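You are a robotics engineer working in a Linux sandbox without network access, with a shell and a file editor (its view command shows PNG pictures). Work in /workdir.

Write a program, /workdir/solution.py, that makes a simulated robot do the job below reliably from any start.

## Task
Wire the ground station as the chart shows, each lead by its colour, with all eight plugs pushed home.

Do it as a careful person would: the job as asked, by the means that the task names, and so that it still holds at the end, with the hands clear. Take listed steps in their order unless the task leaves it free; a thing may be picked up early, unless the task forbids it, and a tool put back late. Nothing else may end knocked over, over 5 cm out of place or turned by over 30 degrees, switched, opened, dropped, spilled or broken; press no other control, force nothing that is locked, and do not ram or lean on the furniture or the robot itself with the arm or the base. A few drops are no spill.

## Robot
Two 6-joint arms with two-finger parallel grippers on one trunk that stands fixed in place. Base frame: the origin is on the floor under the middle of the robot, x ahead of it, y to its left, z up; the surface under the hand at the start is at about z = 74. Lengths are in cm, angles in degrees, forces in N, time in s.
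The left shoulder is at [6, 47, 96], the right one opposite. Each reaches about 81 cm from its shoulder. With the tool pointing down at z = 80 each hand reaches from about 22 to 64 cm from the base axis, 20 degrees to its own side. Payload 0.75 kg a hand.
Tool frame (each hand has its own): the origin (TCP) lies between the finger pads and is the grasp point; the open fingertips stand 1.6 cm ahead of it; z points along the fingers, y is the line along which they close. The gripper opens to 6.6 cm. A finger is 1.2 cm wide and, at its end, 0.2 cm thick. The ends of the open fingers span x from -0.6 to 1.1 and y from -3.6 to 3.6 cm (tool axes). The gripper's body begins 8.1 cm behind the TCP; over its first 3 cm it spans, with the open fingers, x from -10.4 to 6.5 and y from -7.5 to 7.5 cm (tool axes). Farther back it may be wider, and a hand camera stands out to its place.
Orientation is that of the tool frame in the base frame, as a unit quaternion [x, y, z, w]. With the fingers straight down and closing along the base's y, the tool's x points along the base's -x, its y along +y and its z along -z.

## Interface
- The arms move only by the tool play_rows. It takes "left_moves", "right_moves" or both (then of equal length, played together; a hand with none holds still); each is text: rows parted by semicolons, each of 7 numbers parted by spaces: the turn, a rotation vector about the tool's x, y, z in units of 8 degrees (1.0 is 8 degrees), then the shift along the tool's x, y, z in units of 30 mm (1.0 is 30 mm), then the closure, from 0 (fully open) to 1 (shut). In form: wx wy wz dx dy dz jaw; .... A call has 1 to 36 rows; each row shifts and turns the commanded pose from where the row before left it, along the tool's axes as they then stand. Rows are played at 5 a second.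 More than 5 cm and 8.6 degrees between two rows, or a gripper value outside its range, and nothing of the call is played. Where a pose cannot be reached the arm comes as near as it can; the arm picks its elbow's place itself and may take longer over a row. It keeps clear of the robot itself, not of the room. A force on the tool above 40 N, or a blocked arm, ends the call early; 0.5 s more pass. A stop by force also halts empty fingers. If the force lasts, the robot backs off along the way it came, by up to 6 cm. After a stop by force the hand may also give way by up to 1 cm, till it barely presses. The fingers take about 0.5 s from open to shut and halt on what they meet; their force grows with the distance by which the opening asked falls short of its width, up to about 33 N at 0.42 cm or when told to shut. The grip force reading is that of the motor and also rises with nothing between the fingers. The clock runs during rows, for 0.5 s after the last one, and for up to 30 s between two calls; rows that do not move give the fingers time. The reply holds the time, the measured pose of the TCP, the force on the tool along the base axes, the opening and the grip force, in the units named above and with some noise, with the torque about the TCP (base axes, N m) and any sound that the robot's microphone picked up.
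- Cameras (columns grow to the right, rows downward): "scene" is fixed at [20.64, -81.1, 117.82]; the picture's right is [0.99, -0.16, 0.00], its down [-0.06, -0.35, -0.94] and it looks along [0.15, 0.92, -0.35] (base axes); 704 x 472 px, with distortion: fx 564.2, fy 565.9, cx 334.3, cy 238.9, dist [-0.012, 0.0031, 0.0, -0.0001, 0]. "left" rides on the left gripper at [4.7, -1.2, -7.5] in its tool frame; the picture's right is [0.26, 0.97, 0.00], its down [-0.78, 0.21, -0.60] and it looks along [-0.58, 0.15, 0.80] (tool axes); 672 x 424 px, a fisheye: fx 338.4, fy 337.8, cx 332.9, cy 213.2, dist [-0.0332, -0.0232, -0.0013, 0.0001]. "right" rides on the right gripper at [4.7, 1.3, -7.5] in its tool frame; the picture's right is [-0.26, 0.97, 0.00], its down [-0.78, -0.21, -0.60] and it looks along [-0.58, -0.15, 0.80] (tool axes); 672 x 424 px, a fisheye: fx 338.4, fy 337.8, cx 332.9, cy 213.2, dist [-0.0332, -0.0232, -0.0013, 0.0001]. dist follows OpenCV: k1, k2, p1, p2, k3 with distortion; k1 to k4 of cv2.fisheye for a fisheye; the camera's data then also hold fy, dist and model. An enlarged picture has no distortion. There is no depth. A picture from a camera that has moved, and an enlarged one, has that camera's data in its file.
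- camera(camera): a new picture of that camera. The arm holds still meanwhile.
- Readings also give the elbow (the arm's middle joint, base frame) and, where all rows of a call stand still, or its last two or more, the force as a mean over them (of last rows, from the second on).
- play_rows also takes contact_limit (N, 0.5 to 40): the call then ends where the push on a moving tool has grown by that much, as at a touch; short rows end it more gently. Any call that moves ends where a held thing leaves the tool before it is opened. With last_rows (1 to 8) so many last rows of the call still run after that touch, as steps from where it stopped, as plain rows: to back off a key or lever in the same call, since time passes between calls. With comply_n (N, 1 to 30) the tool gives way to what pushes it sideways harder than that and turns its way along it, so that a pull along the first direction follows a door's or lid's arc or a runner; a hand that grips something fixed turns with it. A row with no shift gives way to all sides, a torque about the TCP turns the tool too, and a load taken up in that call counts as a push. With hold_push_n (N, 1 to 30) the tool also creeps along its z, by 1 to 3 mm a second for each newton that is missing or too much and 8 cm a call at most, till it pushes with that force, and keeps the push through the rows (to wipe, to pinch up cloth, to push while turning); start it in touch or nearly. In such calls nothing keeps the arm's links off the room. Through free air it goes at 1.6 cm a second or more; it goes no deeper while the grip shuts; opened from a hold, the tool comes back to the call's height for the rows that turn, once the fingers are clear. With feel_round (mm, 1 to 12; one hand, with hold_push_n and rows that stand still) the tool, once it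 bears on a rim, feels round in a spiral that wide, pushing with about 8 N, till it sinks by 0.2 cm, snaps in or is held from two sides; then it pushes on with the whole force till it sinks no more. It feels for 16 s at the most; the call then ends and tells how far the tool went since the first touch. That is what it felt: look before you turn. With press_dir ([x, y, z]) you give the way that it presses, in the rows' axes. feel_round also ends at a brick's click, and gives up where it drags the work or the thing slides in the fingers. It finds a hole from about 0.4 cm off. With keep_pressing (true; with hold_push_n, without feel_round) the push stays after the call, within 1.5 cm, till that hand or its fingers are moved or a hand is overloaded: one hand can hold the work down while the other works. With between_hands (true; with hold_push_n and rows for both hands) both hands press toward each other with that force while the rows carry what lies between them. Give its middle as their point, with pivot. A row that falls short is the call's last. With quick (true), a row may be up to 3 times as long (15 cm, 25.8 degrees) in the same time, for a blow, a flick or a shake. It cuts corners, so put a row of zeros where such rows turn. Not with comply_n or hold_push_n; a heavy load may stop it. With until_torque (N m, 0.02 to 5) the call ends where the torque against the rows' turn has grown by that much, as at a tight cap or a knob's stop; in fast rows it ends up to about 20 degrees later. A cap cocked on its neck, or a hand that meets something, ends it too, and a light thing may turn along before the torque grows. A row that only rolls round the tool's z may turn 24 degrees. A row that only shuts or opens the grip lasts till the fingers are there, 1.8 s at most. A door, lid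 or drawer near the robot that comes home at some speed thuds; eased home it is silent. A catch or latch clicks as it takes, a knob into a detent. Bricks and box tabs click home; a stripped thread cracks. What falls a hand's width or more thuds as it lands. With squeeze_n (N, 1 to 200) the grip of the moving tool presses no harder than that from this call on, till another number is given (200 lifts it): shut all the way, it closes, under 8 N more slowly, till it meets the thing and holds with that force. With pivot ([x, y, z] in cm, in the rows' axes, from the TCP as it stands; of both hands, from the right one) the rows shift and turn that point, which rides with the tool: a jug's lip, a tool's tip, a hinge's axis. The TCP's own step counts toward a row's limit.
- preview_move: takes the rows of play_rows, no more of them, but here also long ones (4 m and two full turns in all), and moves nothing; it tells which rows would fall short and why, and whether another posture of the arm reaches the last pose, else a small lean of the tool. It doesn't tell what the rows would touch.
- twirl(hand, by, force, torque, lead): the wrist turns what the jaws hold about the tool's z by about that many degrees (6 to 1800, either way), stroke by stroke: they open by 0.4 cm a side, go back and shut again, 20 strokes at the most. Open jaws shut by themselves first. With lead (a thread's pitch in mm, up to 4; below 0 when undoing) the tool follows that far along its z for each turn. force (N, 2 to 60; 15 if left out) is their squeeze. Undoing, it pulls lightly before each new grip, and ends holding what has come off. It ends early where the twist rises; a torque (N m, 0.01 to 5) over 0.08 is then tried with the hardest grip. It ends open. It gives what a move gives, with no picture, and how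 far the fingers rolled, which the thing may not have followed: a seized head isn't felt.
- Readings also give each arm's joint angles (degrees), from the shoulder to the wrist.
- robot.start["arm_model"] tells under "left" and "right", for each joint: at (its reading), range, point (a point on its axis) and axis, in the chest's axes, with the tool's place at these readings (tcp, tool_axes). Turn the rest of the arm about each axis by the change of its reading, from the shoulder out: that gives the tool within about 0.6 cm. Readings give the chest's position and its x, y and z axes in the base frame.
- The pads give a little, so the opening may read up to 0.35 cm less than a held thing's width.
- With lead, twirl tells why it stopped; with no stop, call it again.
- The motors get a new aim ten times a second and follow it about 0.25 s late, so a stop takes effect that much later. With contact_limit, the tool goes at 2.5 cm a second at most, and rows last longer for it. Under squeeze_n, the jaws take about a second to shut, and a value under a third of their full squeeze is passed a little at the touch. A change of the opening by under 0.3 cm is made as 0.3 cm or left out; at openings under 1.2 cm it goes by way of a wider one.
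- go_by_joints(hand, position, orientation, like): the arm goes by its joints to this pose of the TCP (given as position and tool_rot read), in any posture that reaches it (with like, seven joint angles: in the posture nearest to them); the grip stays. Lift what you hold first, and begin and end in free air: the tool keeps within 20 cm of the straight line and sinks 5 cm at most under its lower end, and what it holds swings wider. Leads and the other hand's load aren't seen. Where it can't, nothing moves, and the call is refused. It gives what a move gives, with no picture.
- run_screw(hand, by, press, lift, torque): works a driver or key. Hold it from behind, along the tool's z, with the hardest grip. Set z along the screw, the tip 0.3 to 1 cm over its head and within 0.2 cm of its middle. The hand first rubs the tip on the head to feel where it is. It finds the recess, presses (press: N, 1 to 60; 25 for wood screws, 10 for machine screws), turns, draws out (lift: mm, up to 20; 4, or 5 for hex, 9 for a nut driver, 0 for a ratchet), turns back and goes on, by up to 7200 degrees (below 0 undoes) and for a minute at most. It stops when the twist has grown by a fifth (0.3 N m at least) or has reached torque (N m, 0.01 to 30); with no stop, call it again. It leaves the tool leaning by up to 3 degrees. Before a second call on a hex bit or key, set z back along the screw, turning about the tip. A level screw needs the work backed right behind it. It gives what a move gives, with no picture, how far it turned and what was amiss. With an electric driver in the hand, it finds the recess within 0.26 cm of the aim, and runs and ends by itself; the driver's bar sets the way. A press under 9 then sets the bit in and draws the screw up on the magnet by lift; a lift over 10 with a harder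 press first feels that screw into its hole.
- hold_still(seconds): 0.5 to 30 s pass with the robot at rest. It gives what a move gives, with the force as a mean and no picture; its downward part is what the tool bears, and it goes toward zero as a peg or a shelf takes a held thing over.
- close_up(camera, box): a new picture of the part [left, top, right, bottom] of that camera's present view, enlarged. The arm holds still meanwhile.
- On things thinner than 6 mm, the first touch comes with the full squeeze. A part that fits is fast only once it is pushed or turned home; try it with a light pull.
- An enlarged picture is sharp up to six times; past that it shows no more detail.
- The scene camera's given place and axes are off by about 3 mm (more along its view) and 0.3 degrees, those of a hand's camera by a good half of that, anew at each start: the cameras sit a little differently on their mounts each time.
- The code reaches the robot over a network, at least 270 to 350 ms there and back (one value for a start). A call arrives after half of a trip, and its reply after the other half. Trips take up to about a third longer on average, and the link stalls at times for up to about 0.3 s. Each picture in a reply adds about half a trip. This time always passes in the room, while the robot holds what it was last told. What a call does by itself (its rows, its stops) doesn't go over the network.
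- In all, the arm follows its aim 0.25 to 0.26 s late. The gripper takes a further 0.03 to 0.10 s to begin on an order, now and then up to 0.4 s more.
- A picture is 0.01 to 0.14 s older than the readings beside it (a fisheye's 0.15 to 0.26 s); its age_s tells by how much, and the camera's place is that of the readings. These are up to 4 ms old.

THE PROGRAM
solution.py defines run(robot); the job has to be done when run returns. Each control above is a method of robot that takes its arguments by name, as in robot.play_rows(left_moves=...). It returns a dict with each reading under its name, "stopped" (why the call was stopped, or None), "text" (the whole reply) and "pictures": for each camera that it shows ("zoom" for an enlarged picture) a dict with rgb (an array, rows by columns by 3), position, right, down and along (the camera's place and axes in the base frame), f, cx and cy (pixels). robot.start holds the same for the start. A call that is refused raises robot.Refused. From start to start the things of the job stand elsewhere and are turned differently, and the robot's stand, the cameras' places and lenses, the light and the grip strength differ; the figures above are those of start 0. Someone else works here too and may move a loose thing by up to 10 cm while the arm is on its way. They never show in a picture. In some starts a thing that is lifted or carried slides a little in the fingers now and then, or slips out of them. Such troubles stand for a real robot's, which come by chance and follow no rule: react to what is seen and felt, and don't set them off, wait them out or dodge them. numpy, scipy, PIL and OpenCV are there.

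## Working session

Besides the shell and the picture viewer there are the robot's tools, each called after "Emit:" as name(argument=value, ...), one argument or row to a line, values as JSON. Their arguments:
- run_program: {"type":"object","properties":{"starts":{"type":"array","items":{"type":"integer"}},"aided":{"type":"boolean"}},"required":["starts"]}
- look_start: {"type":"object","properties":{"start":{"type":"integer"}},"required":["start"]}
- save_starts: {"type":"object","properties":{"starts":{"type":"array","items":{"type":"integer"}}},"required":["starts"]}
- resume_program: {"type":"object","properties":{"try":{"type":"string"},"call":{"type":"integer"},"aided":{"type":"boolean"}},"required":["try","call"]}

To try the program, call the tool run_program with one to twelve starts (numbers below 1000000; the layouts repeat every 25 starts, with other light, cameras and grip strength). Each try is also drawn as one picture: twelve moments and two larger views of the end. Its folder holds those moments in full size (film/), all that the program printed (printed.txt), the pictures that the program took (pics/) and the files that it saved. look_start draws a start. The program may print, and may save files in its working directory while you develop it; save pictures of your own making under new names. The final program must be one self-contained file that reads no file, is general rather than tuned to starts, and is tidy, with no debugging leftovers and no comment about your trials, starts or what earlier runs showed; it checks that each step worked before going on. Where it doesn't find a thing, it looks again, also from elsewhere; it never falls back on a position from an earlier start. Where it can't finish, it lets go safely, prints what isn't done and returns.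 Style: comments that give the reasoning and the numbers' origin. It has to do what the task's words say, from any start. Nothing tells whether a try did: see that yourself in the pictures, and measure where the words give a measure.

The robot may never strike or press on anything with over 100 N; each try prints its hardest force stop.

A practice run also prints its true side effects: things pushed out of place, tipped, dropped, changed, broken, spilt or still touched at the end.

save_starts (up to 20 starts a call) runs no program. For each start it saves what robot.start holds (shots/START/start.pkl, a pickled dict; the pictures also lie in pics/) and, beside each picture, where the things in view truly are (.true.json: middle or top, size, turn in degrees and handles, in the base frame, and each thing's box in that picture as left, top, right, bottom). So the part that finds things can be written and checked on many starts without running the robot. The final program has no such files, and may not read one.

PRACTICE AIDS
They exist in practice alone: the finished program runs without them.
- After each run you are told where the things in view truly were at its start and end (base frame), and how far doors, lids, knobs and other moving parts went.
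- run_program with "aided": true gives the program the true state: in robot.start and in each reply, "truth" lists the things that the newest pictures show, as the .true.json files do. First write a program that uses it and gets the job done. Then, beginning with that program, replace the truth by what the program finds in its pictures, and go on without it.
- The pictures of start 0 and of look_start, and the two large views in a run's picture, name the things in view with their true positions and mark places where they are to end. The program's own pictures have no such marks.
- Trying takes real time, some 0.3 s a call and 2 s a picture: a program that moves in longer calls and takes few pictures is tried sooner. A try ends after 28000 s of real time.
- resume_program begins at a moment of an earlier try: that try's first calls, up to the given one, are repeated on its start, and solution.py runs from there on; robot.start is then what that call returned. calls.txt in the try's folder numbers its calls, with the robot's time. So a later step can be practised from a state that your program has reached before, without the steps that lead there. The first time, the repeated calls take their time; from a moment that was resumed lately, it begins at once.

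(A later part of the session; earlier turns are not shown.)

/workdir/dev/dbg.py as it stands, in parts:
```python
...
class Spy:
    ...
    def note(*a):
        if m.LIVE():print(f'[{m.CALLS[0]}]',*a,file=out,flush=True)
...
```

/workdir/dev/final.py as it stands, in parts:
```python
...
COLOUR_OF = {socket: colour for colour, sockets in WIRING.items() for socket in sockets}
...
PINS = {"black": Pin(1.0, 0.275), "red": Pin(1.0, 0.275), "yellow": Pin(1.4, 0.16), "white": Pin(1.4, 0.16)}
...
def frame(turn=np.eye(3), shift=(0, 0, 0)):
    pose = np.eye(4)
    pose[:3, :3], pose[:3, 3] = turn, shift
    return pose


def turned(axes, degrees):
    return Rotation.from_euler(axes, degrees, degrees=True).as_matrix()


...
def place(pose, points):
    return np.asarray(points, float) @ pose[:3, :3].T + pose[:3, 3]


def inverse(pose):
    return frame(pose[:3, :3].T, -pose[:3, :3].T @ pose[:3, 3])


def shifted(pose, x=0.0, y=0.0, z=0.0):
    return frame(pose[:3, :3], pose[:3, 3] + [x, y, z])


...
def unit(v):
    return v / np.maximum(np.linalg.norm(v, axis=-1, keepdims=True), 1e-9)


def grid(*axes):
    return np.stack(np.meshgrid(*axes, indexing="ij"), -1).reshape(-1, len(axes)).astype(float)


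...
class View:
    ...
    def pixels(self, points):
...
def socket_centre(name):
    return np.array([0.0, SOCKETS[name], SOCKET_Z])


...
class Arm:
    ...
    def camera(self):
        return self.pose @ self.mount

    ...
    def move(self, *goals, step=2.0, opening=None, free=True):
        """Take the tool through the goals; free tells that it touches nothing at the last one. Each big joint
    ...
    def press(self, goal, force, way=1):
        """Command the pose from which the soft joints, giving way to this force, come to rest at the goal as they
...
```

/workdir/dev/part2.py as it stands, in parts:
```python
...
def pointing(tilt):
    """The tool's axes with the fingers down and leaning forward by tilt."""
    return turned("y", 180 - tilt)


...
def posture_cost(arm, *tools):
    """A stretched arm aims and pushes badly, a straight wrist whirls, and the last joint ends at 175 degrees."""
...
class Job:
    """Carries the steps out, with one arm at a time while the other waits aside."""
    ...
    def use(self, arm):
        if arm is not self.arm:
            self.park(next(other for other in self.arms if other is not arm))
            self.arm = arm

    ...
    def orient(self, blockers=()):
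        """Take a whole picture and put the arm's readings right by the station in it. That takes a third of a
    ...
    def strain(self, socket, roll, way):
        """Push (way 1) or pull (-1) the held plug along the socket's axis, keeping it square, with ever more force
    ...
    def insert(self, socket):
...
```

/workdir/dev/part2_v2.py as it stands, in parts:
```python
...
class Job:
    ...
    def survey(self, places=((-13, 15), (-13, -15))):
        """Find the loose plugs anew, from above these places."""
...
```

View /workdir/pics/a.png

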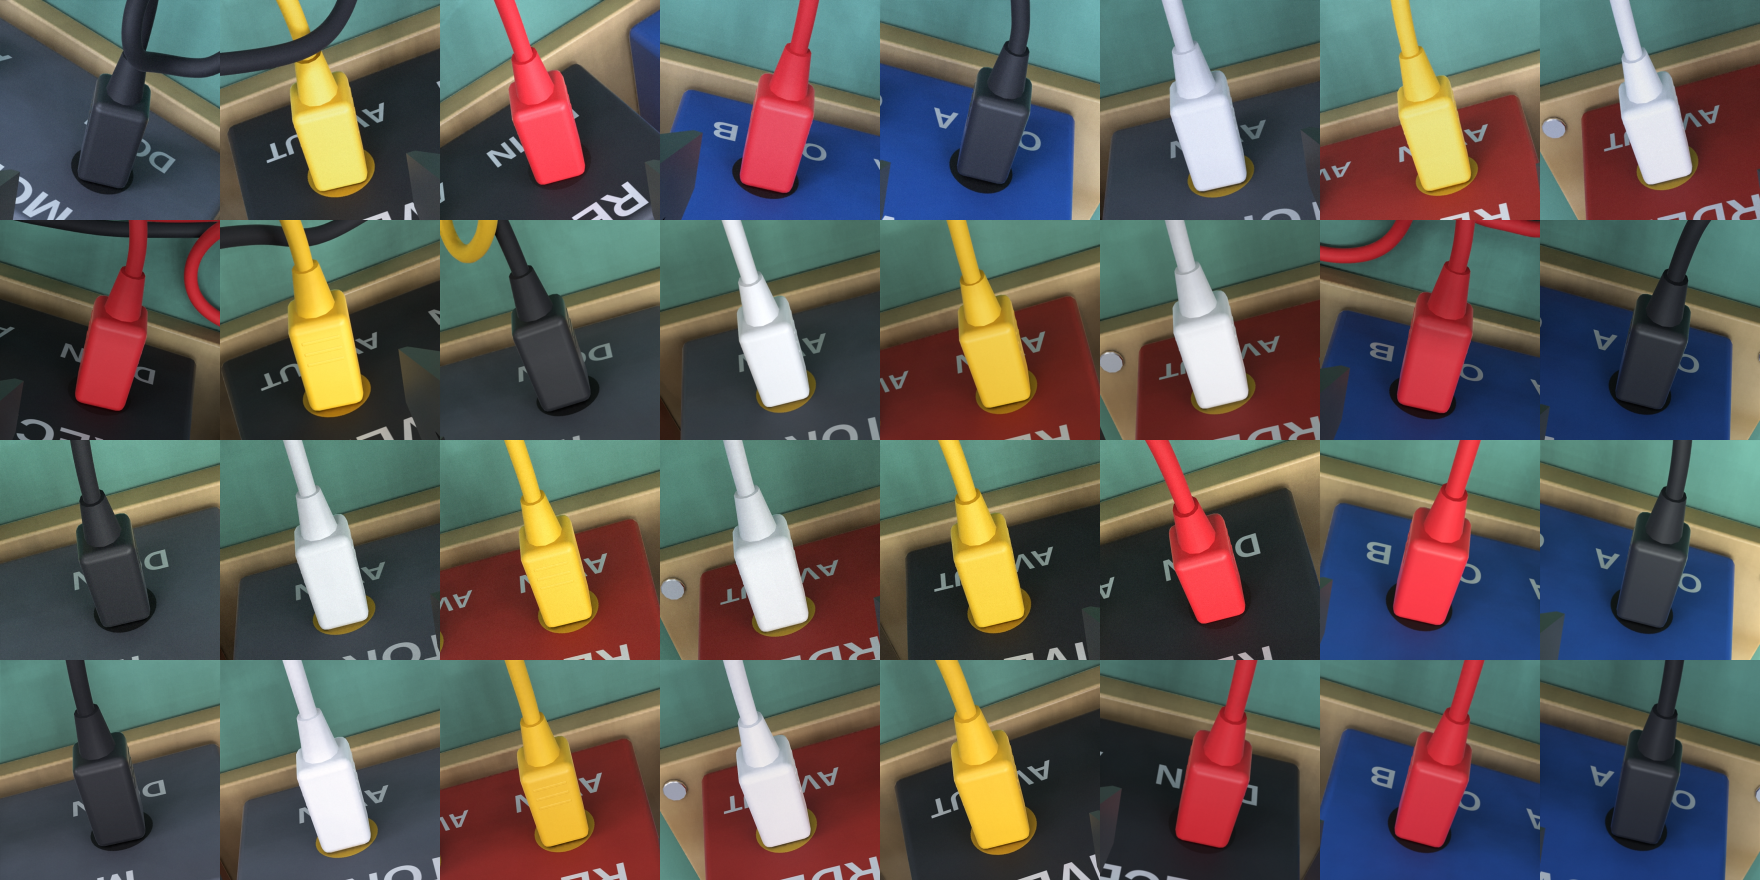

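View /workdir/runs/036_start1016/film.png

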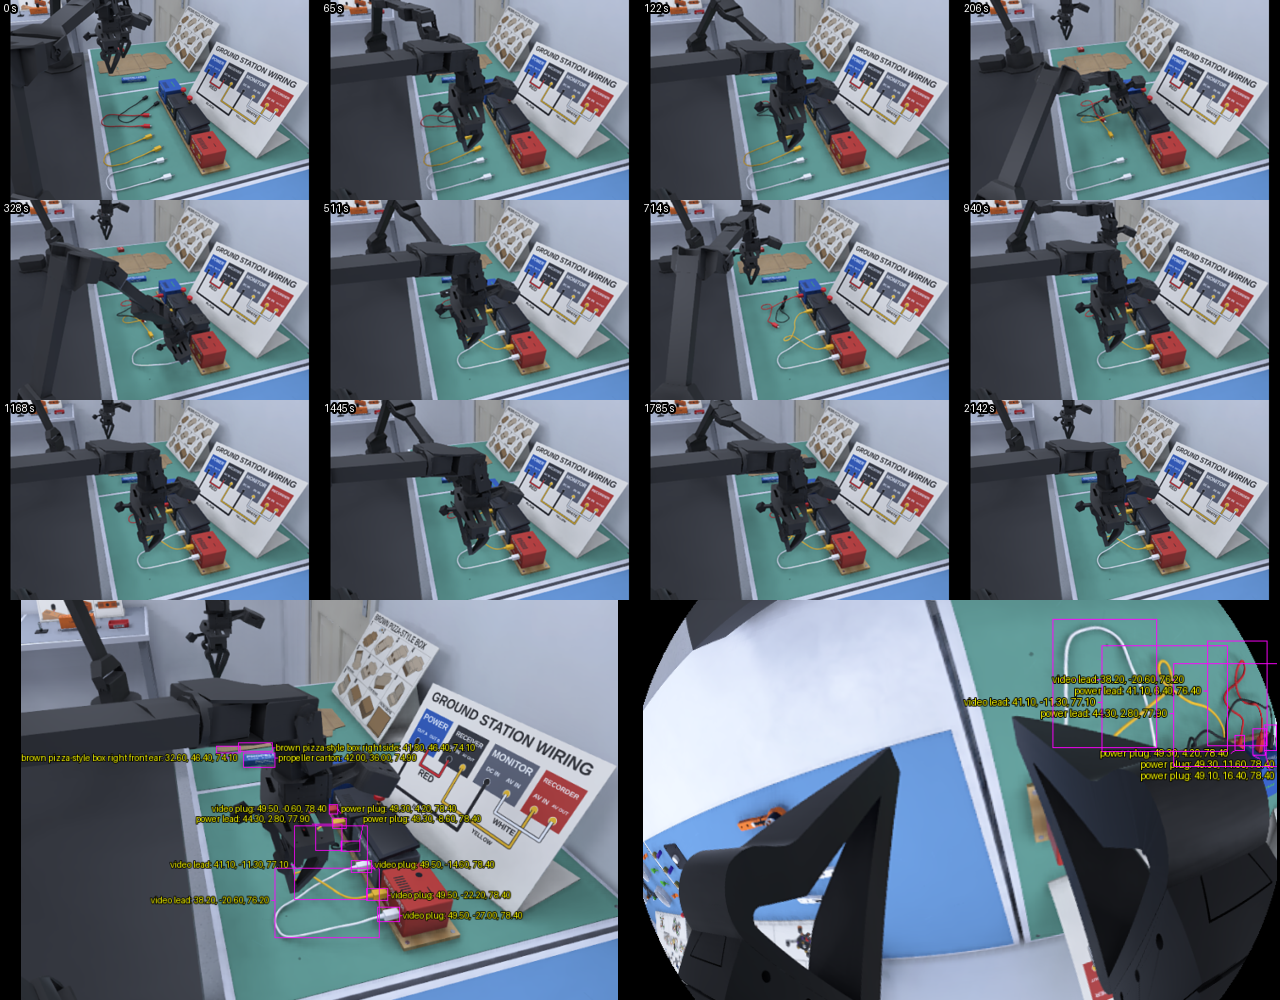

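```bash
cd /workdir; cat dev/dbg.py; ls runs/036_start1016/pics | wc -l; ls runs/036_start1016/pics | head -20
```

```text
"""Development wrapper: logs views and fits of core."""
import sys,os,pickle,builtins,traceback
import numpy as np,cv2
np.set_printoptions(precision=2,suppress=True,linewidth=250)
def load():
    src=''.join(open('/workdir/dev/'+f+os.environ.get('VER','')+'.py').read() for f in('part1','part2'))
    open('/workdir/dev/core.py','w').write(src) if os.access('/workdir/dev/core.py',os.W_OK) else None
    import types
    m=types.ModuleType('core');m.CALLS=[0];m.note=lambda *a:None
    import linecache;linecache.cache['core']=(len(src),None,src.splitlines(True),'core')
    exec(compile(src,'core','exec'),m.__dict__);return m
def overlay(v,lasts):
    im=np.clip(v.rgb[...,::-1],0,255).astype(np.uint8).copy()
    for f,m,c,px,*_ in lasts:
        for b,g in zip(px,m):cv2.circle(im,tuple((b*16).astype(int)),16,(0,255,0) if g else (255,0,255),-1,cv2.LINE_AA,4)
    return np.ascontiguousarray(im[::-1,::-1])
def slim(r):
    r=dict(r)
    if r.get('pictures'):
        r['pictures']={k:{**p,'rgb':cv2.imencode('.png',p['rgb'],[cv2.IMWRITE_PNG_COMPRESSION,1])[1]} for k,p in r['pictures'].items()}
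    return r
def fat(r):
    for p in (r.get('pictures') or {}).values():p['rgb']=cv2.imdecode(p['rgb'],1)
    return r
class Spy:
    def __init__(s,robot,m,replay):
        s.r=robot;s.m=m;s.Refused=robot.Refused;s.t=0;s.pic=None;s.truth=None;s.upto=0;s.tape=open('tape.pkl','wb')
        if replay:
            s.old=open('/workdir/runs/'+replay[0]+'/tape.pkl','rb');s.upto=replay[1];s.start=fat(pickle.load(s.old))
        else:s.start=robot.start
        pickle.dump(slim(s.start),s.tape);m.LIVE=lambda:m.CALLS[0]>=s.upto
    def __getattr__(s,n):
        def g(**k):
            if s.m.CALLS[0]<s.upto:
                r=fat(pickle.load(s.old));assert r['call'][0]==n,(r['call'],n)
            else:r=getattr(s.r,n)(**k)
            pickle.dump({**slim(r),'call':(n,k)},s.tape);s.tape.flush()
            s.m.CALLS[0]+=1;s.t=r.get('t',s.t)
            if r.get('pictures'):s.pic=list(r['pictures'].values())[0];s.truth=r.get('truth')
            extra=[l for l in r.get('text','').splitlines() if not l.startswith(('left','right','chest','t:','stops so far'))] if n in('play_rows','go_by_joints') else []
            if extra:s.m.note('TEXT',' | '.join(extra)[:300])
            return r
        return g
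def run(robot,entry=None,keep=True,replay=None):
    m=load();log=[];spy=Spy(robot,m,replay);out=open('log.txt','w');os.makedirs('ov',exist_ok=True);os.makedirs('raw',exist_ok=True)
    def note(*a):
        if m.LIVE():print(f'[{m.CALLS[0]}]',*a,file=out,flush=True)
    m.note=note
    look=m.Arm.look;fo=m.fit_outline
    def look2(arm,*a,**k):
        v=look(arm,*a,**k);v.n=m.CALLS[0];v.lasts=[]
        cv2.imwrite(f'ov/{v.n:03d}.jpg',overlay(v,[]))
        if keep:
            p=dict(spy.pic);p['rgb']=cv2.imencode('.jpg',p['rgb'],[1,97,cv2.IMWRITE_JPEG_SAMPLING_FACTOR,cv2.IMWRITE_JPEG_SAMPLING_FACTOR_444])[1]
            v.rec=dict(pic=p,blockers=list(v.blockers),camera=arm.camera,pose=arm.pose,read=arm.read,base=arm.base,side=arm.side,joints=arm.joints,mount=arm.mount,opening=arm.opening,truth=spy.truth,fits=[])
            pickle.dump(v.rec,open(f'raw/{v.n:03d}.pkl','wb'))
        return v
    lasts={}
    def show(view,last):
        if isinstance(last,m.Fit):last=lasts[id(last)]
        if hasattr(view,'n'):
            view.lasts.append(last);cv2.imwrite(f'ov/{view.n:03d}.jpg',overlay(view,view.lasts))
    m.SHOW=show
    def fo2(view,prior,outline,spread,reaches,*a,**k):
        fo2.last=(np.zeros((0,2)),[],[],[],[],np.zeros(6))
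        r=fo(view,prior,outline,spread,reaches,*a,**k)
        caller=sys._getframe(1).f_code.co_name
        lasts[id(r)]=fo2.last
        if caller in('fit_station','find_socket') and hasattr(view,'rec'):
            view.rec['fits'].append(dict(prior=prior,pose=r.pose,shares=r.shares,doubt=spread,step=r.step,reaches=reaches,caller=caller));pickle.dump(view.rec,open(f'raw/{view.n:03d}.pkl','wb'))
        return r
    fs=m.fit_station
    def fs2(view,*a):
        r=fs(view,*a);show(view,r);return r
    m.fit_station=fs2
    fp=m.fit_plug
    def fp2(view,colour,prior,doubt,*a,**k):
        both=fp(view,colour,prior,doubt,*a,**k);r=both[0]
        if hasattr(view,'rec'):
            view.rec['fits'].append(dict(prior=prior,pose=r.pose,shares=r.shares,doubt=doubt,step=r.step,colour=colour,caller='plug '+sys._getframe(1).f_code.co_name));pickle.dump(view.rec,open(f'raw/{view.n:03d}.pkl','wb'))
        return both
    m.fit_plug=fp2
    m.Arm.look=look2;m.fit_outline=fo2
    try:(entry or (lambda m,r:m.run(r)))(m,spy)
    except Exception:
        note(traceback.format_exc());print('CRASH')
528
000_left.json
000_left.png
000_right.json
000_right.png
000_scene.json
000_scene.png
004_right.json
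004_right.png
008_left.json
008_left.png
011_left.json
011_left.png
013_zoom.json
013_zoom.png
027_left.json
027_left.png
030_left.json
030_left.png
034_right.json
034_right.png
```

```bash
cd /workdir; cat > dev/sheet.py <<'E'
import sys, glob, cv2, numpy as np, os
run,lo,hi=sys.argv[1],int(sys.argv[2]),int(sys.argv[3]); kind=sys.argv[4] if sys.argv[4:] else ''; w=int(sys.argv[5]) if sys.argv[5:] else 200; cols=int(sys.argv[6]) if sys.argv[6:] else 9
fs=[(int(os.path.basename(f).split('_')[0]),f) for f in glob.glob(f'/workdir/runs/{run}/pics/*.png')]
fs=[(n,f) for n,f in sorted(fs) if lo<=n<=hi and (('zoom' in f) if kind=='z' else ('zoom' not in f) if kind=='w' else True)]
h=w if kind=='z' else int(w*.66)
ims=[]
for n,f in fs:
    i=cv2.imread(f)[::-1,::-1]; s=min(w/i.shape[1],h/i.shape[0]); i=cv2.resize(i,None,fx=s,fy=s,interpolation=cv2.INTER_AREA)
    o=np.zeros((h,w,3),np.uint8); o[:i.shape[0],:i.shape[1]]=i[:h,:w]; cv2.putText(o,str(n),(4,16),0,0.55,(255,255,255),2); ims.append(o)
while len(ims)%cols: ims.append(0*ims[0])
if os.path.exists('/workdir/pics/a.png'): os.remove('/workdir/pics/a.png')
cv2.imwrite('/workdir/pics/a.png',np.vstack([np.hstack(ims[k:k+cols]) for k in range(0,len(ims),cols)])); print(len(fs))
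E
python dev/sheet.py 036_start1016 0 940 z 140 13
```

```text
70
```

View /workdir/pics/a.png

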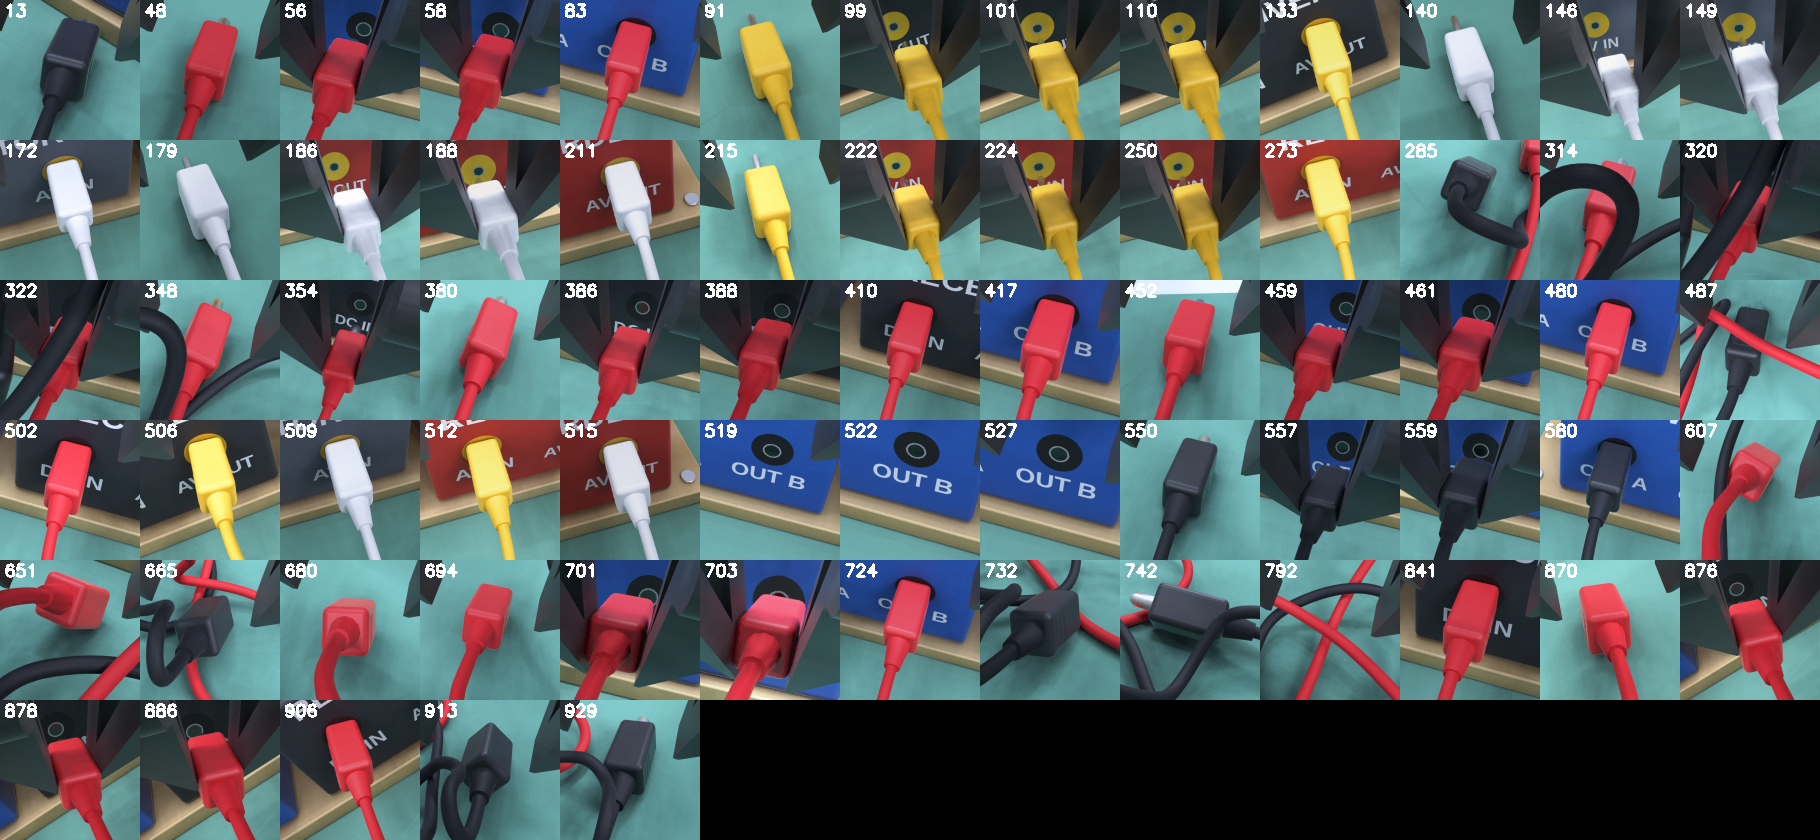

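```bash
cd /workdir; tail -3 runs/036_start1016/calls.txt; ls runs/036_start1016/pics | tail -4; python dev/sheet.py 036_start1016 0 135 w 460 4
```

```text
930 2137.2 s close_up
931 2140.7 s play_rows
932 2142.2 s play_rows
995_right.json
995_right.png
996_zoom.json
996_zoom.png
20
```

View /workdir/pics/a.png

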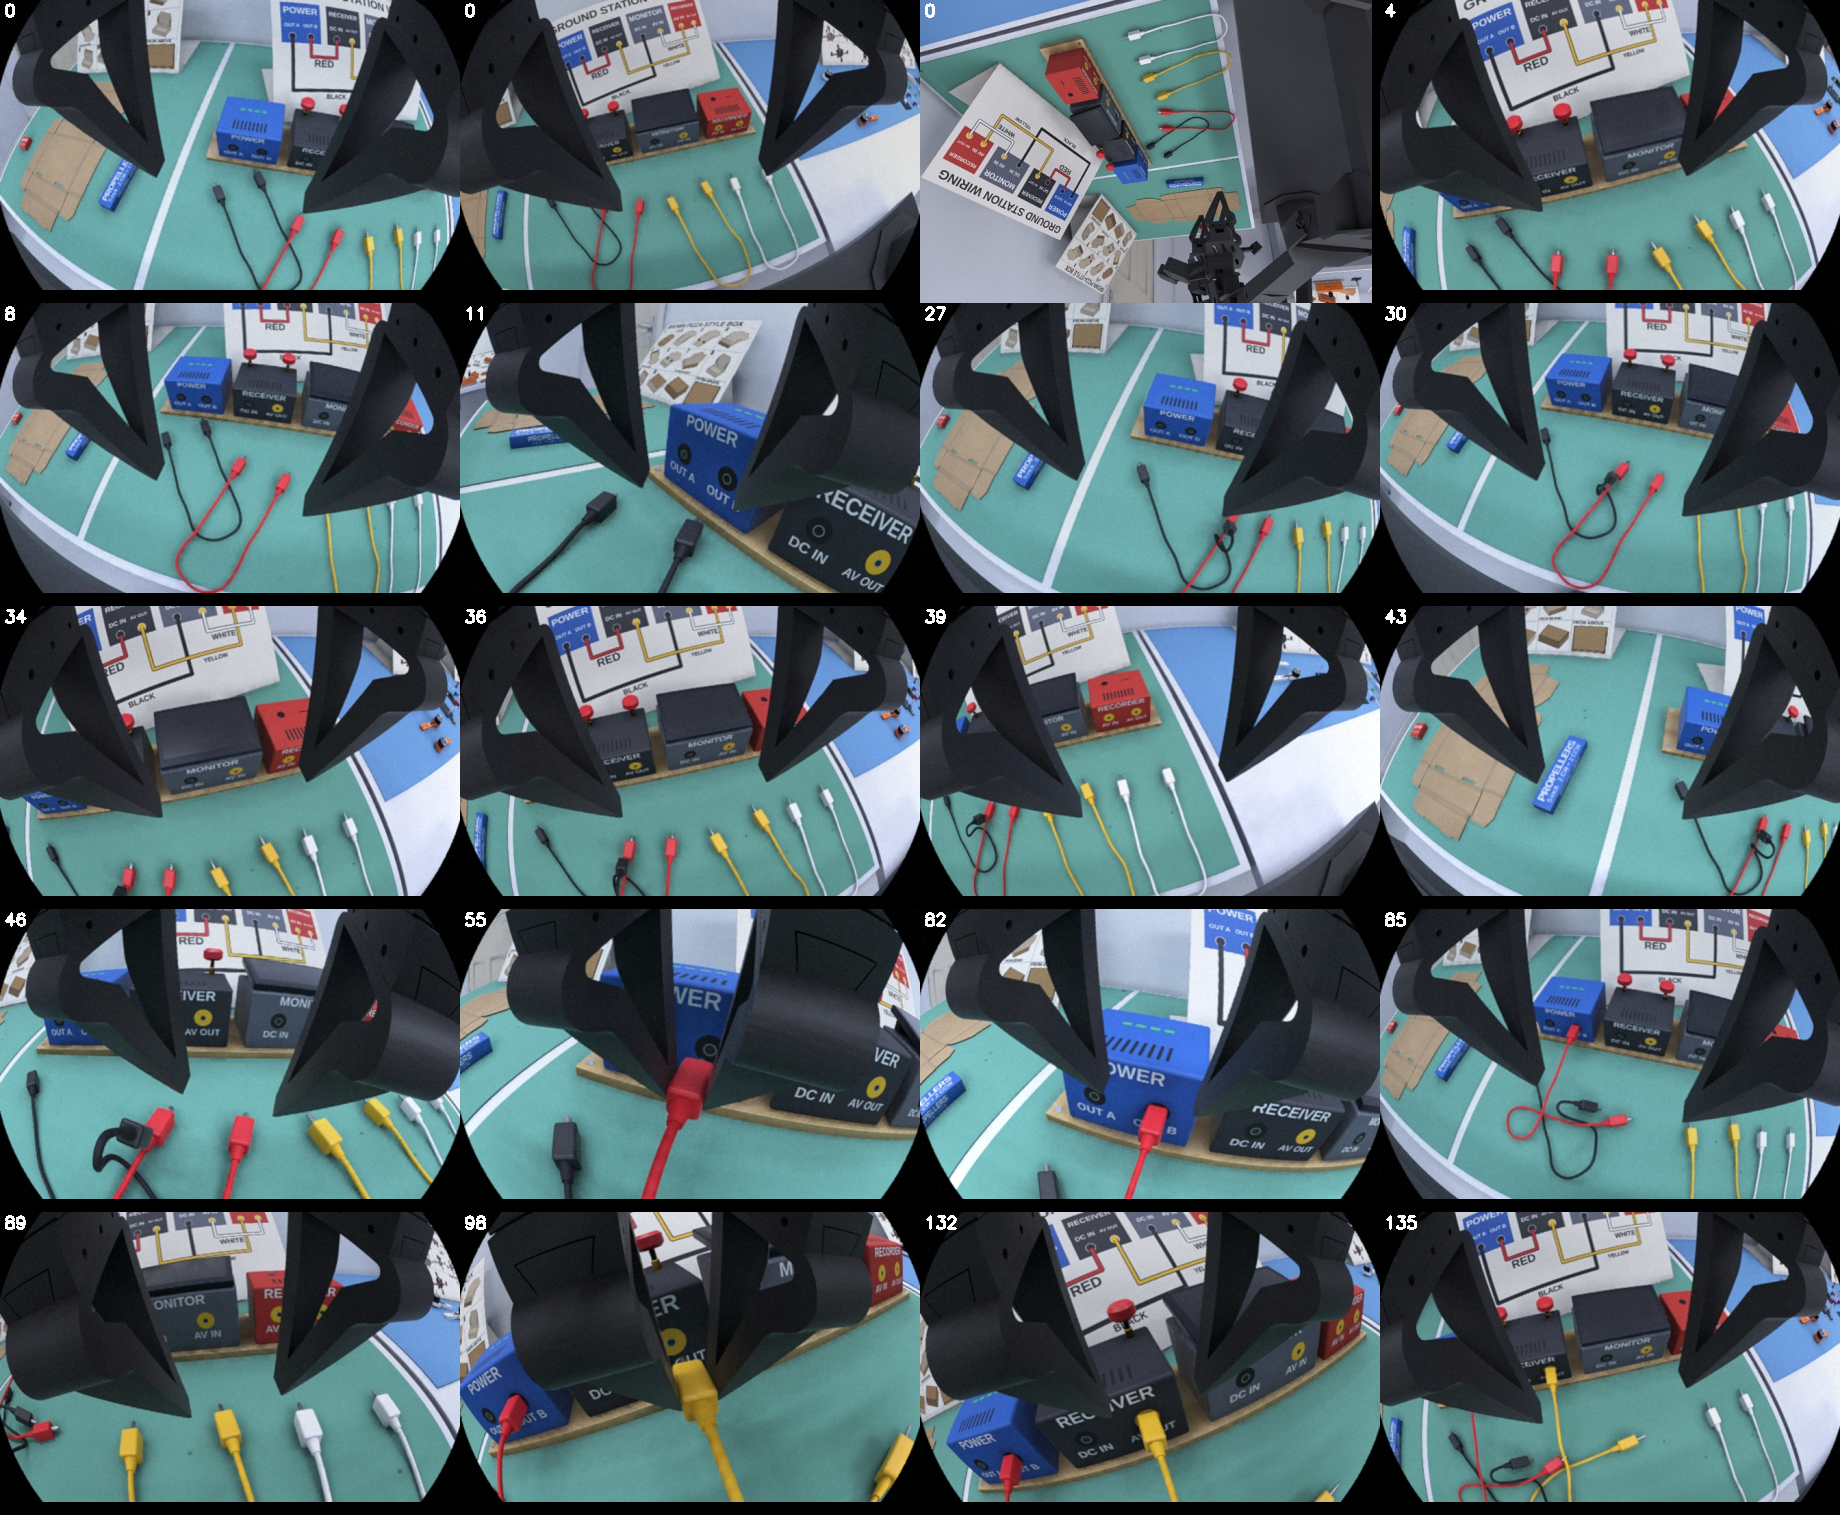

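```bash
cd /workdir; ls runs/035_start224; cat runs/035_start224/solution.py | head -70; cat runs/035_start224/printed.txt | head -60
```

```text
calls.txt
film
film.png
pics
printed.txt
solution.py
import numpy as np
from scipy.spatial.transform import Rotation
def run(robot):
    r=robot.start
    side='left' if r['left_width']<2 else 'right'
    def show(tag,r):
        T=robot.camera(camera=side).get('truth') or []
        T=T['things'] if isinstance(T,dict) else T
        print(tag,np.round(r[side+'_position'],2),np.round(r[side+'_ft_force'],1),[t['centre'] for t in T if 'plug' in t['name'] and t['centre'][2]>77])
    show('snapped',r)
    for k in range(4):
        d=Rotation.from_quat(r[side+'_tool_rot']).as_matrix().T@[0.25,0,0]/3
        r=robot.play_rows(**{side+'_moves':f'0 0 0 {d[0]:.4f} {d[1]:.4f} {d[2]:.4f} 1;0 0 0 0 0 0 1;0 0 0 0 0 0 1'})
        show(f'more {k} {r["stopped"]}',r)
        if r['stopped']:break
    r=robot.play_rows(**{side+'_moves':'0 0 0 0 0 0 0.6;'*4+'0 0 0 0 0 -0.5 0.6;0 0 0 0 0 -0.5 0.6;0 0 0 0 0 -0.5 0.6'})
    show('free',r)
snapped [48.47 16.   79.53] [-17.8   0.4   0. ] [[49.3, 11.6, 78.4], [49.2, 16.4, 78.5], [49.2, -8.5, 78.4], [49.5, -0.6, 78.4], [49.5, -22.2, 78.4], [49.5, -14.6, 78.4], [49.5, -27.0, 78.4]]
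more 0 None [48.47 16.   79.53] [-26.3   7.3   1.5] [[49.3, 11.6, 78.4], [49.2, 16.4, 78.5], [49.2, -8.5, 78.4], [49.5, -0.6, 78.4], [49.5, -22.2, 78.4], [49.5, -14.6, 78.4], [49.5, -27.0, 78.4]]
more 1 None [48.48 16.   79.52] [-28.5   8.8   1.7] [[49.3, 11.6, 78.4], [49.2, 16.4, 78.5], [49.2, -8.5, 78.4], [49.5, -0.6, 78.4], [49.5, -22.2, 78.4], [49.5, -14.6, 78.4], [49.5, -27.0, 78.4]]
more 2 None [48.53 15.99 79.5 ] [-33.1  12.2   4.6] [[49.3, 11.6, 78.4], [49.3, 16.4, 78.5], [49.2, -8.5, 78.4], [49.5, -0.6, 78.4], [49.5, -22.2, 78.4], [49.5, -14.6, 78.4], [49.5, -27.0, 78.4]]
more 3 None [48.56 16.   79.47] [-35.4  12.8   4.8] [[49.3, 11.6, 78.4], [49.3, 16.4, 78.4], [49.2, -8.5, 78.4], [49.5, -0.6, 78.4], [49.5, -22.2, 78.4], [49.5, -14.6, 78.4], [49.5, -27.0, 78.4]]
free [49.45 17.37 83.16] [ 7.2 -8.8 -7.8] [[49.3, 11.6, 78.4], [49.3, 16.4, 78.4], [49.2, -8.5, 78.4], [49.5, -0.6, 78.4], [49.5, -22.2, 78.4], [49.5, -14.6, 78.4], [49.5, -27.0, 78.4]]
```

```bash
cd /workdir; grep -n "note(" dev/part2.py | cut -c1-200; sed -n '/def strain/,/def insert/p' dev/part2.py; cat dev/build.py; grep -E "push|TEXT|=====" runs/033_start224/log.txt | sed -n 1,60p | cut -c1-170
```

```text
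360:        note("order", round(total, 1), plugs[first].colour, round(plugs[first].pose[1, 3]), direct and (direct.socket, round(direct.cost, 1)), np.round(before, 1), np.round(after, 1))
366:        note("relay", relay and round(relay.cost, 1))
427:            note("station", station[:3, 3], round(heading(station), 1), matched(fit, "ring"), matched(fit, "board", "box"))
445:            note("orient", share, np.round([*rings, *board], 2), fit.step, round(surprise(fit.step, arm.pose_doubt), 1), "sd", np.sqrt(np.diag(fit.doubt)))
449:        note("orient BAD")
473:        note("mouth", "ok" if found else "BAD", list(fit.shares.values()), fit.step)
501:        note("loose", " ".join(f"{p.colour}({p.pose[0, 3]:.0f},{p.pose[1, 3]:.0f},{heading(p.pose):.0f}:{p.score:.2f})" for p in bench.loose))
558:                note("SNAG", socket, over, beside)
593:        note("down", np.round(arm.force, 1), np.round((inverse(tool) @ arm.pose)[:3, 3], 2))
597:        note("width", arm.opening)
633:        note("lean", round(pitch), round(roll), bench.grip_cost(arm, leaning, grip))
645:            note("DRAG", relay and relay.spot[:2, 3])
677:        note("HOIST", top[:3, 3])
763:            note("creep", tip, np.round(self.arm.force, 1))
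787:            note("push" if way > 0 else "pull", force, tip, np.round(arm.force, 1), np.round(turn, 1), np.round(extra, 1))
831:                note("AGAIN", self.turn_at(socket, roll))
836:            note("RETRY")
855:            note("gap", socket, round(-fit.step[0], 2), round(share, 2))
883:        note("=====", step.plug.colour, step.source or step.plug.pose[:2, 3], step.arm.side, step.grip.tilt, step.socket or step.spot[:2, 3])
931:                note("FAILED", reason)
942:        note("END", len(self.bench.seated))
    def strain(self, socket, roll, way):
        """Push (way 1) or pull (-1) the held plug along the socket's axis, keeping it square, with ever more force
        up to the 30 N that a push fit may need. Yields the force and the tip's place after each step."""
        arm, trim, extra = self.arm, np.zeros(3), np.zeros(3)
        for force in range(2, 31, 2):
            # The force is read with the friction of the running joints on top; at 40 N the robot would stop.
            wanted, before = self.friction * [way, way, 1] - [way * force, 0, 0], self.tip(socket)
            if np.linalg.norm(wanted) > 38:
                return
            # Once the pin is inside, the socket knows best where it belongs.
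            inside = before[0] > 0.3
            aim = before if inside else [max(before[0], 0.1), 0, 0]
            arm.press(self.tool_at(socket, aim, roll, trim), extra + [way * force, 0, 0], way)
            tip, turn = self.tip(socket), self.turn_at(socket, roll)
            # Half of what is amiss in the plug's turn, and in the force while it stands, is made up for next time.
            trim = np.clip(trim - 0.5 * turn, -1.5, 1.5)
            if tip[0] > 0.3 and abs(tip[0] - before[0]) < 0.06:
                extra = np.clip(extra + 0.5 * (arm.force - wanted), -10, 10)
            note("push" if way > 0 else "pull", force, tip, np.round(arm.force, 1), np.round(turn, 1), np.round(extra, 1))
            yield force, tip

    def push(self, socket, roll):
        """Tells whether the plug snapped home, or at least went all the way."""
        arm, snaps, self.friction, enough = self.arm, self.arm.sounds["snap"], self.arm.force, np.inf
        with suppress(Failed):
            for force, tip in self.strain(socket, roll, 1):
                if arm.sounds["snap"] > snaps:
                    # The snap comes up to 2 mm before the end, and the soft arm goes that far with 6 N more.
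                    # A stop by force would now draw the plug out again, so that is kept well away from.
                    enough = min(enough, force + 6 * (np.linalg.norm(arm.force) < 33))
                # A pin that has found its hole slides in under a few N.
                on_rim, slipped_off = force >= 6 and tip[0] < 0.2, np.abs(tip[1:]).max() > 0.4
                if force >= enough or on_rim or slipped_off:
                    break
        # Take the load off, or the arm would spring forward as the fingers open.
        arm.press(arm.pose, np.zeros(3))
        return arm.sounds["snap"] > snaps or self.tip(socket)[0] > PINS[COLOUR_OF[socket]].length - 0.15

    def pull_out(self, socket):
        pulls = self.strain(socket, self.turn_at(socket)[0], -1)
        while self.tip(socket)[0] > self.ENTERED:
            if next(pulls, None) is None:
                self.arm.press(self.arm.pose, np.zeros(3), -1)
                raise Failed("the plug sticks in the socket")
        self.arm.move(shifted(self.arm.pose, x=-2.5), step=0.5)

    def insert(self, socket):
"""Concatenate part1+part2, strip the development lines; writes dev/final.py"""
import re,ast,sys,os
src=''.join(open('/workdir/dev/'+f+os.environ.get('VER','')+'.py').read() for f in('part1','part2'))
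out=[]
for l in src.splitlines():
    s=l.strip()
    if s.startswith(('note(','SHOW(','fit_outline.last')) or s.endswith('#DEV'):
        if out[-1].strip()=='except Failed as reason:':
            pass
        continue
    out.append(l)
txt='\n'.join(out)+'\n'
# unused exception names
lines=txt.splitlines()
for i,l in enumerate(lines):
    if l.strip()=='except Failed as reason:':
        ind=len(l)-len(l.lstrip());body=[]
        for k in lines[i+1:]:
            if k.strip() and len(k)-len(k.lstrip())<=ind:break
            body.append(k)
        if not any('reason' in b for b in body):lines[i]=l.replace(' as reason','')
        if not any(b.strip() for b in body):lines[i]+='\n'+' '*(ind+4)+'continue'
txt='\n'.join(lines)+'\n'
ast.parse(txt)
open('/workdir/dev/final.py','w').write(txt)
print(len(txt.splitlines()),'lines; longest',max(map(len,txt.splitlines())))
[10] ===== black [-12.4  14.2] left 25 [-15.   9.]
[24] ===== yellow [ -8.4 -12. ] right 25 [-13.  -6.]
[39] ===== red [-11.6   2.9] left 25 POWER OUT B
[57] push 2 [ 0.22 -0.02  0.01] [-5.   1.3  2.6] [ 0.2  0.1 -0.1] [0. 0. 0.]
[58] push 4 [ 0.26 -0.02  0.02] [-13.7   9.3   1.5] [0.2 0.2 0. ] [0. 0. 0.]
[59] push 6 [0.33 0.   0.01] [-10.4   3.3   1.9] [0.1 0.2 0. ] [0. 0. 0.]
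[60] push 8 [0.45 0.   0.  ] [-14.9   6.6   1.6] [ 0.2 -0.2 -0.3] [0. 0. 0.]
[61] push 10 [0.48 0.   0.03] [-19.2   8.    2.5] [ 0.  -0.2 -0.2] [-0.4  0.4  0.1]
[62] push 12 [0.54 0.01 0.03] [-18.4   6.2   1.3] [-0.  -0.3 -0. ] [ 0.5 -0.2 -0.4]
[63] push 14 [ 0.59 -0.    0.01] [-24.2   9.9   2.4] [ 0.1 -0.2 -0.2] [-0.4  1.2 -0.3]
[64] push 16 [ 0.64 -0.01  0.01] [-18.7   0.7   2.6] [ 0.  -0.2 -0.2] [ 2.3 -2.1 -0.2]
[65] TEXT heard: snap
[65] push 18 [1.01 0.02 0.03] [-21.1   4.4  -2.7] [-0.2 -0.4 -0.2] [ 2.3 -2.1 -0.2]
[73] ===== white [-10.3 -17.4] right 25 MONITOR AV IN
[91] push 2 [ 0.24 -0.03 -0.02] [-8.4 -5.7  1.2] [ 0.1  0.2 -0. ] [0. 0. 0.]
[92] push 4 [ 0.35 -0.   -0.03] [-9.  -4.7  1.2] [-0.2 -0.1  0.5] [0. 0. 0.]
[93] push 6 [ 0.53 -0.   -0.  ] [-9.9 -4.5  2.1] [-0.4 -0.2  0.6] [0. 0. 0.]
[94] push 8 [0.82 0.01 0.01] [-12.2  -4.5   0.3] [-0.2 -0.3  0.3] [0. 0. 0.]
[95] push 10 [ 0.97  0.01 -0.01] [-14.   -3.8   2.2] [-0.1  0.  -0.2] [0. 0. 0.]
[96] push 12 [ 1.05  0.01 -0.03] [-20.9  -7.2   3. ] [-0.2  0.2  0.2] [0. 0. 0.]
[97] TEXT heard: snap
[97] push 14 [ 1.45 -0.01  0.  ] [-17.1  -3.6  -1.2] [ 0.4 -0.3  0.4] [0. 0. 0.]
[105] ===== white [-14.2 -23. ] right 25 RECORDER AV OUT
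[128] push 2 [ 0.21 -0.02  0.03] [-9.3 -2.7  1.1] [-0.3  0.3  0.1] [0. 0. 0.]
[129] push 4 [ 0.26 -0.03  0.  ] [-9.2 -2.5  1.5] [-0.2  0.2  0.3] [0. 0. 0.]
[130] push 6 [ 0.37 -0.01 -0.02] [-9.3 -1.   0.4] [0.  0.  0.2] [0. 0. 0.]
[131] push 8 [ 0.46 -0.    0.  ] [-12.7  -3.2   0.9] [ 0.  -0.1  0.2] [0. 0. 0.]
[132] push 10 [ 0.76 -0.02  0.01] [-13.4  -0.6  -2. ] [ 0.4 -0.3  0.1] [0. 0. 0.]
[133] push 12 [ 0.92 -0.03 -0.01] [-16.9  -3.1  -2. ] [-0.  -0.2  0.3] [0. 0. 0.]
[134] push 14 [ 0.98 -0.   -0.02] [-22.3  -4.    0.5] [-0.1  0.2 -0.1] [0. 0. 0.]
[135] push 16 [ 1.21 -0.02  0.  ] [-17.3  -2.8  -1.1] [-0.4 -0.3  0.2] [0. 0. 0.]
[136] TEXT heard: snap
[136] push 18 [ 1.44 -0.04 -0.  ] [-19.6  -0.1   0.5] [-0.1 -0.1 -0.1] [0. 0. 0.]
[142] ===== yellow [-6.  -5.6] right 35 RECEIVER AV OUT
[159] push 2 [ 0.2  -0.03  0.02] [-8.  -8.1  1.6] [-0.  0. -0.] [0. 0. 0.]
[160] push 4 [ 0.35  0.01 -0.  ] [-5.5 -1.4  1.2] [-0.1 -0.3  0.4] [0. 0. 0.]
[161] push 6 [ 0.47 -0.   -0.03] [-15.4 -13.3   0.7] [-0.  -0.1 -0. ] [0. 0. 0.]
[162] push 8 [ 0.76 -0.    0.02] [-15.  -10.6  -0.5] [ 0.1 -0.   0.2] [0. 0. 0.]
[163] push 10 [0.92 0.02 0.  ] [-19.7 -13.8   1.6] [-0.3 -0.1  0.1] [0. 0. 0.]
[164] push 12 [ 0.98 -0.01 -0.01] [-20.1 -10.9   2.2] [-0.3  0.1  0.1] [0. 0. 0.]
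[165] push 14 [ 1.06 -0.    0.01] [-20.3  -8.1   3.1] [-0.3 -0.1 -0. ] [0. 0. 0.]
[166] TEXT heard: snap
[166] push 16 [ 1.44 -0.    0.01] [-16.7  -2.7   1.5] [ 0.3 -0.1  0.2] [0. 0. 0.]
[174] ===== yellow [-11.4  -6.2] right 25 RECORDER AV IN
[190] push 2 [ 0.21 -0.09  0.07] [-9.2 -4.2  1.6] [-0.2 -0.1  0.1] [0. 0. 0.]
[191] push 4 [ 0.27 -0.04 -0.01] [-9.9 -3.1  0.8] [-0.2  0.2 -0.1] [0. 0. 0.]
[192] push 6 [ 0.46 -0.02 -0.04] [-8.  -1.9  0.6] [-0.2 -0.2  0.2] [0. 0. 0.]
[193] push 8 [ 0.6  -0.02 -0.02] [-14.4  -4.    0.8] [-0.1 -0.   0.2] [0. 0. 0.]
[194] push 10 [ 0.88 -0.03 -0.03] [-12.4  -1.8  -2.4] [ 0.1 -0.3 -0. ] [0. 0. 0.]
[195] push 12 [ 0.92 -0.03 -0.04] [-19.8  -4.8  -0.1] [-0.   0.1  0.3] [ 0.1 -0.3 -1.2]
[196] push 14 [ 1.01 -0.02 -0.02] [-17.3  -0.8   0.8] [-0.  -0.1  0.4] [ 0.1 -0.3 -1.2]
[197] push 16 [ 1.07 -0.02 -0.03] [-23.1  -5.2   0.6] [-0.1 -0.1  0.3] [ 0.6 -0.8 -2.2]
[198] push 18 [ 1.11 -0.01 -0.07] [-25.7  -4.7   1.7] [-0.1 -0.   0.2] [ 0.8 -1.1 -2.5]
[199] push 20 [ 1.16 -0.03 -0.08] [-25.   -2.8   2.8] [-0.2  0.1  0.2] [ 2.4 -0.4 -2.3]
[200] TEXT heard: snap
[200] push 22 [ 1.55 -0.05 -0.04] [-26.7  -2.8   0.2] [ 0.  -0.5  0.1] [ 2.4 -0.4 -2.3]
[206] ===== black [-12.8   8.3] left 25 MONITOR DC IN
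[224] push 2 [ 0.07  0.03 -0.03] [-15.7  16.4   2.1] [ 0.1  0.1 -0.3] [0. 0. 0.]
[225] push 4 [ 0.24  0.02 -0.02] [-1.4 -3.5  0.8] [ 0.1 -0.1 -0.3] [0. 0. 0.]
[226] push 6 [0.34 0.06 0.01] [-7.3  1.9  2.3] [ 0.3 -0.  -0.2] [0. 0. 0.]
```

```bash
cd /workdir; sed -n '/def run(self)/,$p' dev/part2.py; cat > dev/survey.py <<'E'
"""Experiment: do the job with a random extra push, then look at each plug from within the face's plane."""
import numpy as np,cv2,random,time
from contextlib import suppress
def truth(r,y=None):
    T=r.get('truth') or [];T=T['things'] if isinstance(T,dict) else T
    return [t['centre'] for t in T if 'plug' in t['name'] and t['centre'][2]>77 and (y is None or abs(t['centre'][1]-y)<1.5)]
def entry(m,robot):
    rnd=random.Random(int(robot.start['left_position'][0]*1000))
    def push(self,socket,roll):
        arm,snaps,self.friction,enough=self.arm,self.arm.sounds["snap"],self.arm.force,np.inf
        more=rnd.choice([0,6]);y=m.place(m.inverse(arm.base),m.socket_centre(socket))[1]
        with suppress(m.Failed):
            for force,tip in self.strain(socket,roll,1):
                if arm.sounds["snap"]>snaps:
                    if enough==np.inf:m.note('AT snap',socket,more,truth(robot.camera(camera=arm.side),y))
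                    enough=min(enough,force+more*(np.linalg.norm(arm.force)<33))
                on_rim,slipped_off=force>=6 and tip[0]<0.2,np.abs(tip[1:]).max()>0.4
                if force>=enough or on_rim or slipped_off:break
        if more and enough<np.inf:m.note('AT more',socket,more,truth(robot.camera(camera=arm.side),y))
        arm.press(arm.pose,np.zeros(3))
        m.note('AT off',socket,more,self.tip(socket),np.round(arm.force,1),truth(robot.camera(camera=arm.side),y))
        return arm.sounds["snap"]>snaps or self.tip(socket)[0]>m.PINS[m.COLOUR_OF[socket]].length-0.15
    m.Job.push=push
    check=m.Job.check
    def check2(self,socket):
        r=check(self,socket);y=m.place(m.inverse(self.arm.base),m.socket_centre(socket))[1]
        T=robot.truth or [];m.note('AT check',socket,truth({'truth':T},y));return r
    m.Job.check=check2
    job=m.Job(robot);m.note('undone',job.run())
    for socket in m.SOCKETS:
        c=m.socket_centre(socket);arm=job.arms[1] if m.place(m.inverse(job.arms[0].base),c)[1]>-2 else job.arms[0]
        best=None
        for roll in (0,10,20,30,40):
            for turn in (90,-90):
                R=m.turned('x',-arm.sign*roll)@m.turned('z',turn)@m.pointing(0)
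                cam=m.frame(R)@arm.mount
                for lean in (0,10,20):
                    look=cam[:3,2]*[0,1,1];look=m.unit(m.unit(look)+np.radians(lean)*m.unit(-cam[:3,1]*[0,1,1]))
                    if look[2]>-0.8:continue
                    at=c+[-0.15,0,0]+look*(21.5-c[2])/look[2]-cam[:3,3]
                    tool=m.frame(R,at);cost=m.posture_cost(arm,tool)+10*(1+look[2])+roll/20
                    if at[2]>11.5 and cost<np.inf and (best is None or cost<best[0]):best=cost,tool
        if not best:m.note('SURVEY none',socket);continue
        with suppress(m.Failed):
            job.use(arm);tool=best[1]
            arm.move(m.shifted(tool,x=-8,z=2),step=2.8,opening=5.0);job.orient()
            arm.move(tool,step=1.5);job.orient();arm.move(tool,step=1)
            v=arm.look(close_on=c+m.grid([-1,0.5],[-0.8,0.8],[0]))
            px=v.pixels(m.place(m.inverse(arm.camera),c+[[0,0,0],[-1,0,0]]));d=px[1]-px[0];s=np.linalg.norm(d);d=d/s
            k=s/200;A=np.array([[d[0]*k,-d[1]*k,0],[d[1]*k,d[0]*k,0]]);A[:,2]=px[0]-A[:,:2]@[130,220]
            im=cv2.warpAffine(np.clip(v.rgb[...,::-1]*1.3,0,255).astype(np.uint8),A,(330,440),flags=cv2.WARP_INVERSE_MAP|cv2.INTER_CUBIC)
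            y=m.place(m.inverse(arm.base),c)[1];t=truth({'truth':robot.truth},y)
            cv2.putText(im,f'{t[0][0] if t else ""}',(200,30),0,0.9,(0,255,255),2);cv2.imwrite(f'gap_{list(m.SOCKETS).index(socket)}.png',im)
            m.note('SURVEY',socket,arm.camera[:3,3],t)
            arm.move(m.shifted(tool,x=-8,z=2),step=2.8)
E
cat > solution.py <<'E'
import sys; sys.path.insert(0,'/workdir/dev')
import dbg,survey
def run(robot): dbg.run(robot,survey.entry,keep=False)
E
python -c "
import sys;sys.path.insert(0,'dev');import survey"
```

```text
    def run(self):
        """Do the job and give the sockets that are left undone. Eight steps do it where nothing is in the way."""
        for _ in range(70):
            try:
                self.step = None
                self.step = self.next_step()
                if self.step is None:
                    break
                self.carry_out(self.step)
                self.misses = 0
            except Failed as reason:
                note("FAILED", reason)
                self.misses += 1
                if step := self.step:
                    self.bench.failures[step.socket or step.plug.colour, step.arm, step.grip] += 1
                if self.arm:
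                    self.recover()
            if self.arm:
                self.arm.unwind()
        for arm in self.arms:
            with suppress(Failed):
                self.park(arm)
        note("END", len(self.bench.seated))
        return [socket for socket in SOCKETS if socket not in self.bench.seated or socket in self.unchecked]


def run(robot):
    try:
        undone = Job(robot).run()
    except Failed as reason:
        print(f"Nothing was wired: {reason}.")
        return
    for socket in undone:
        print(f"Not done: the {COLOUR_OF[socket]} plug is not home in {socket}.")
```

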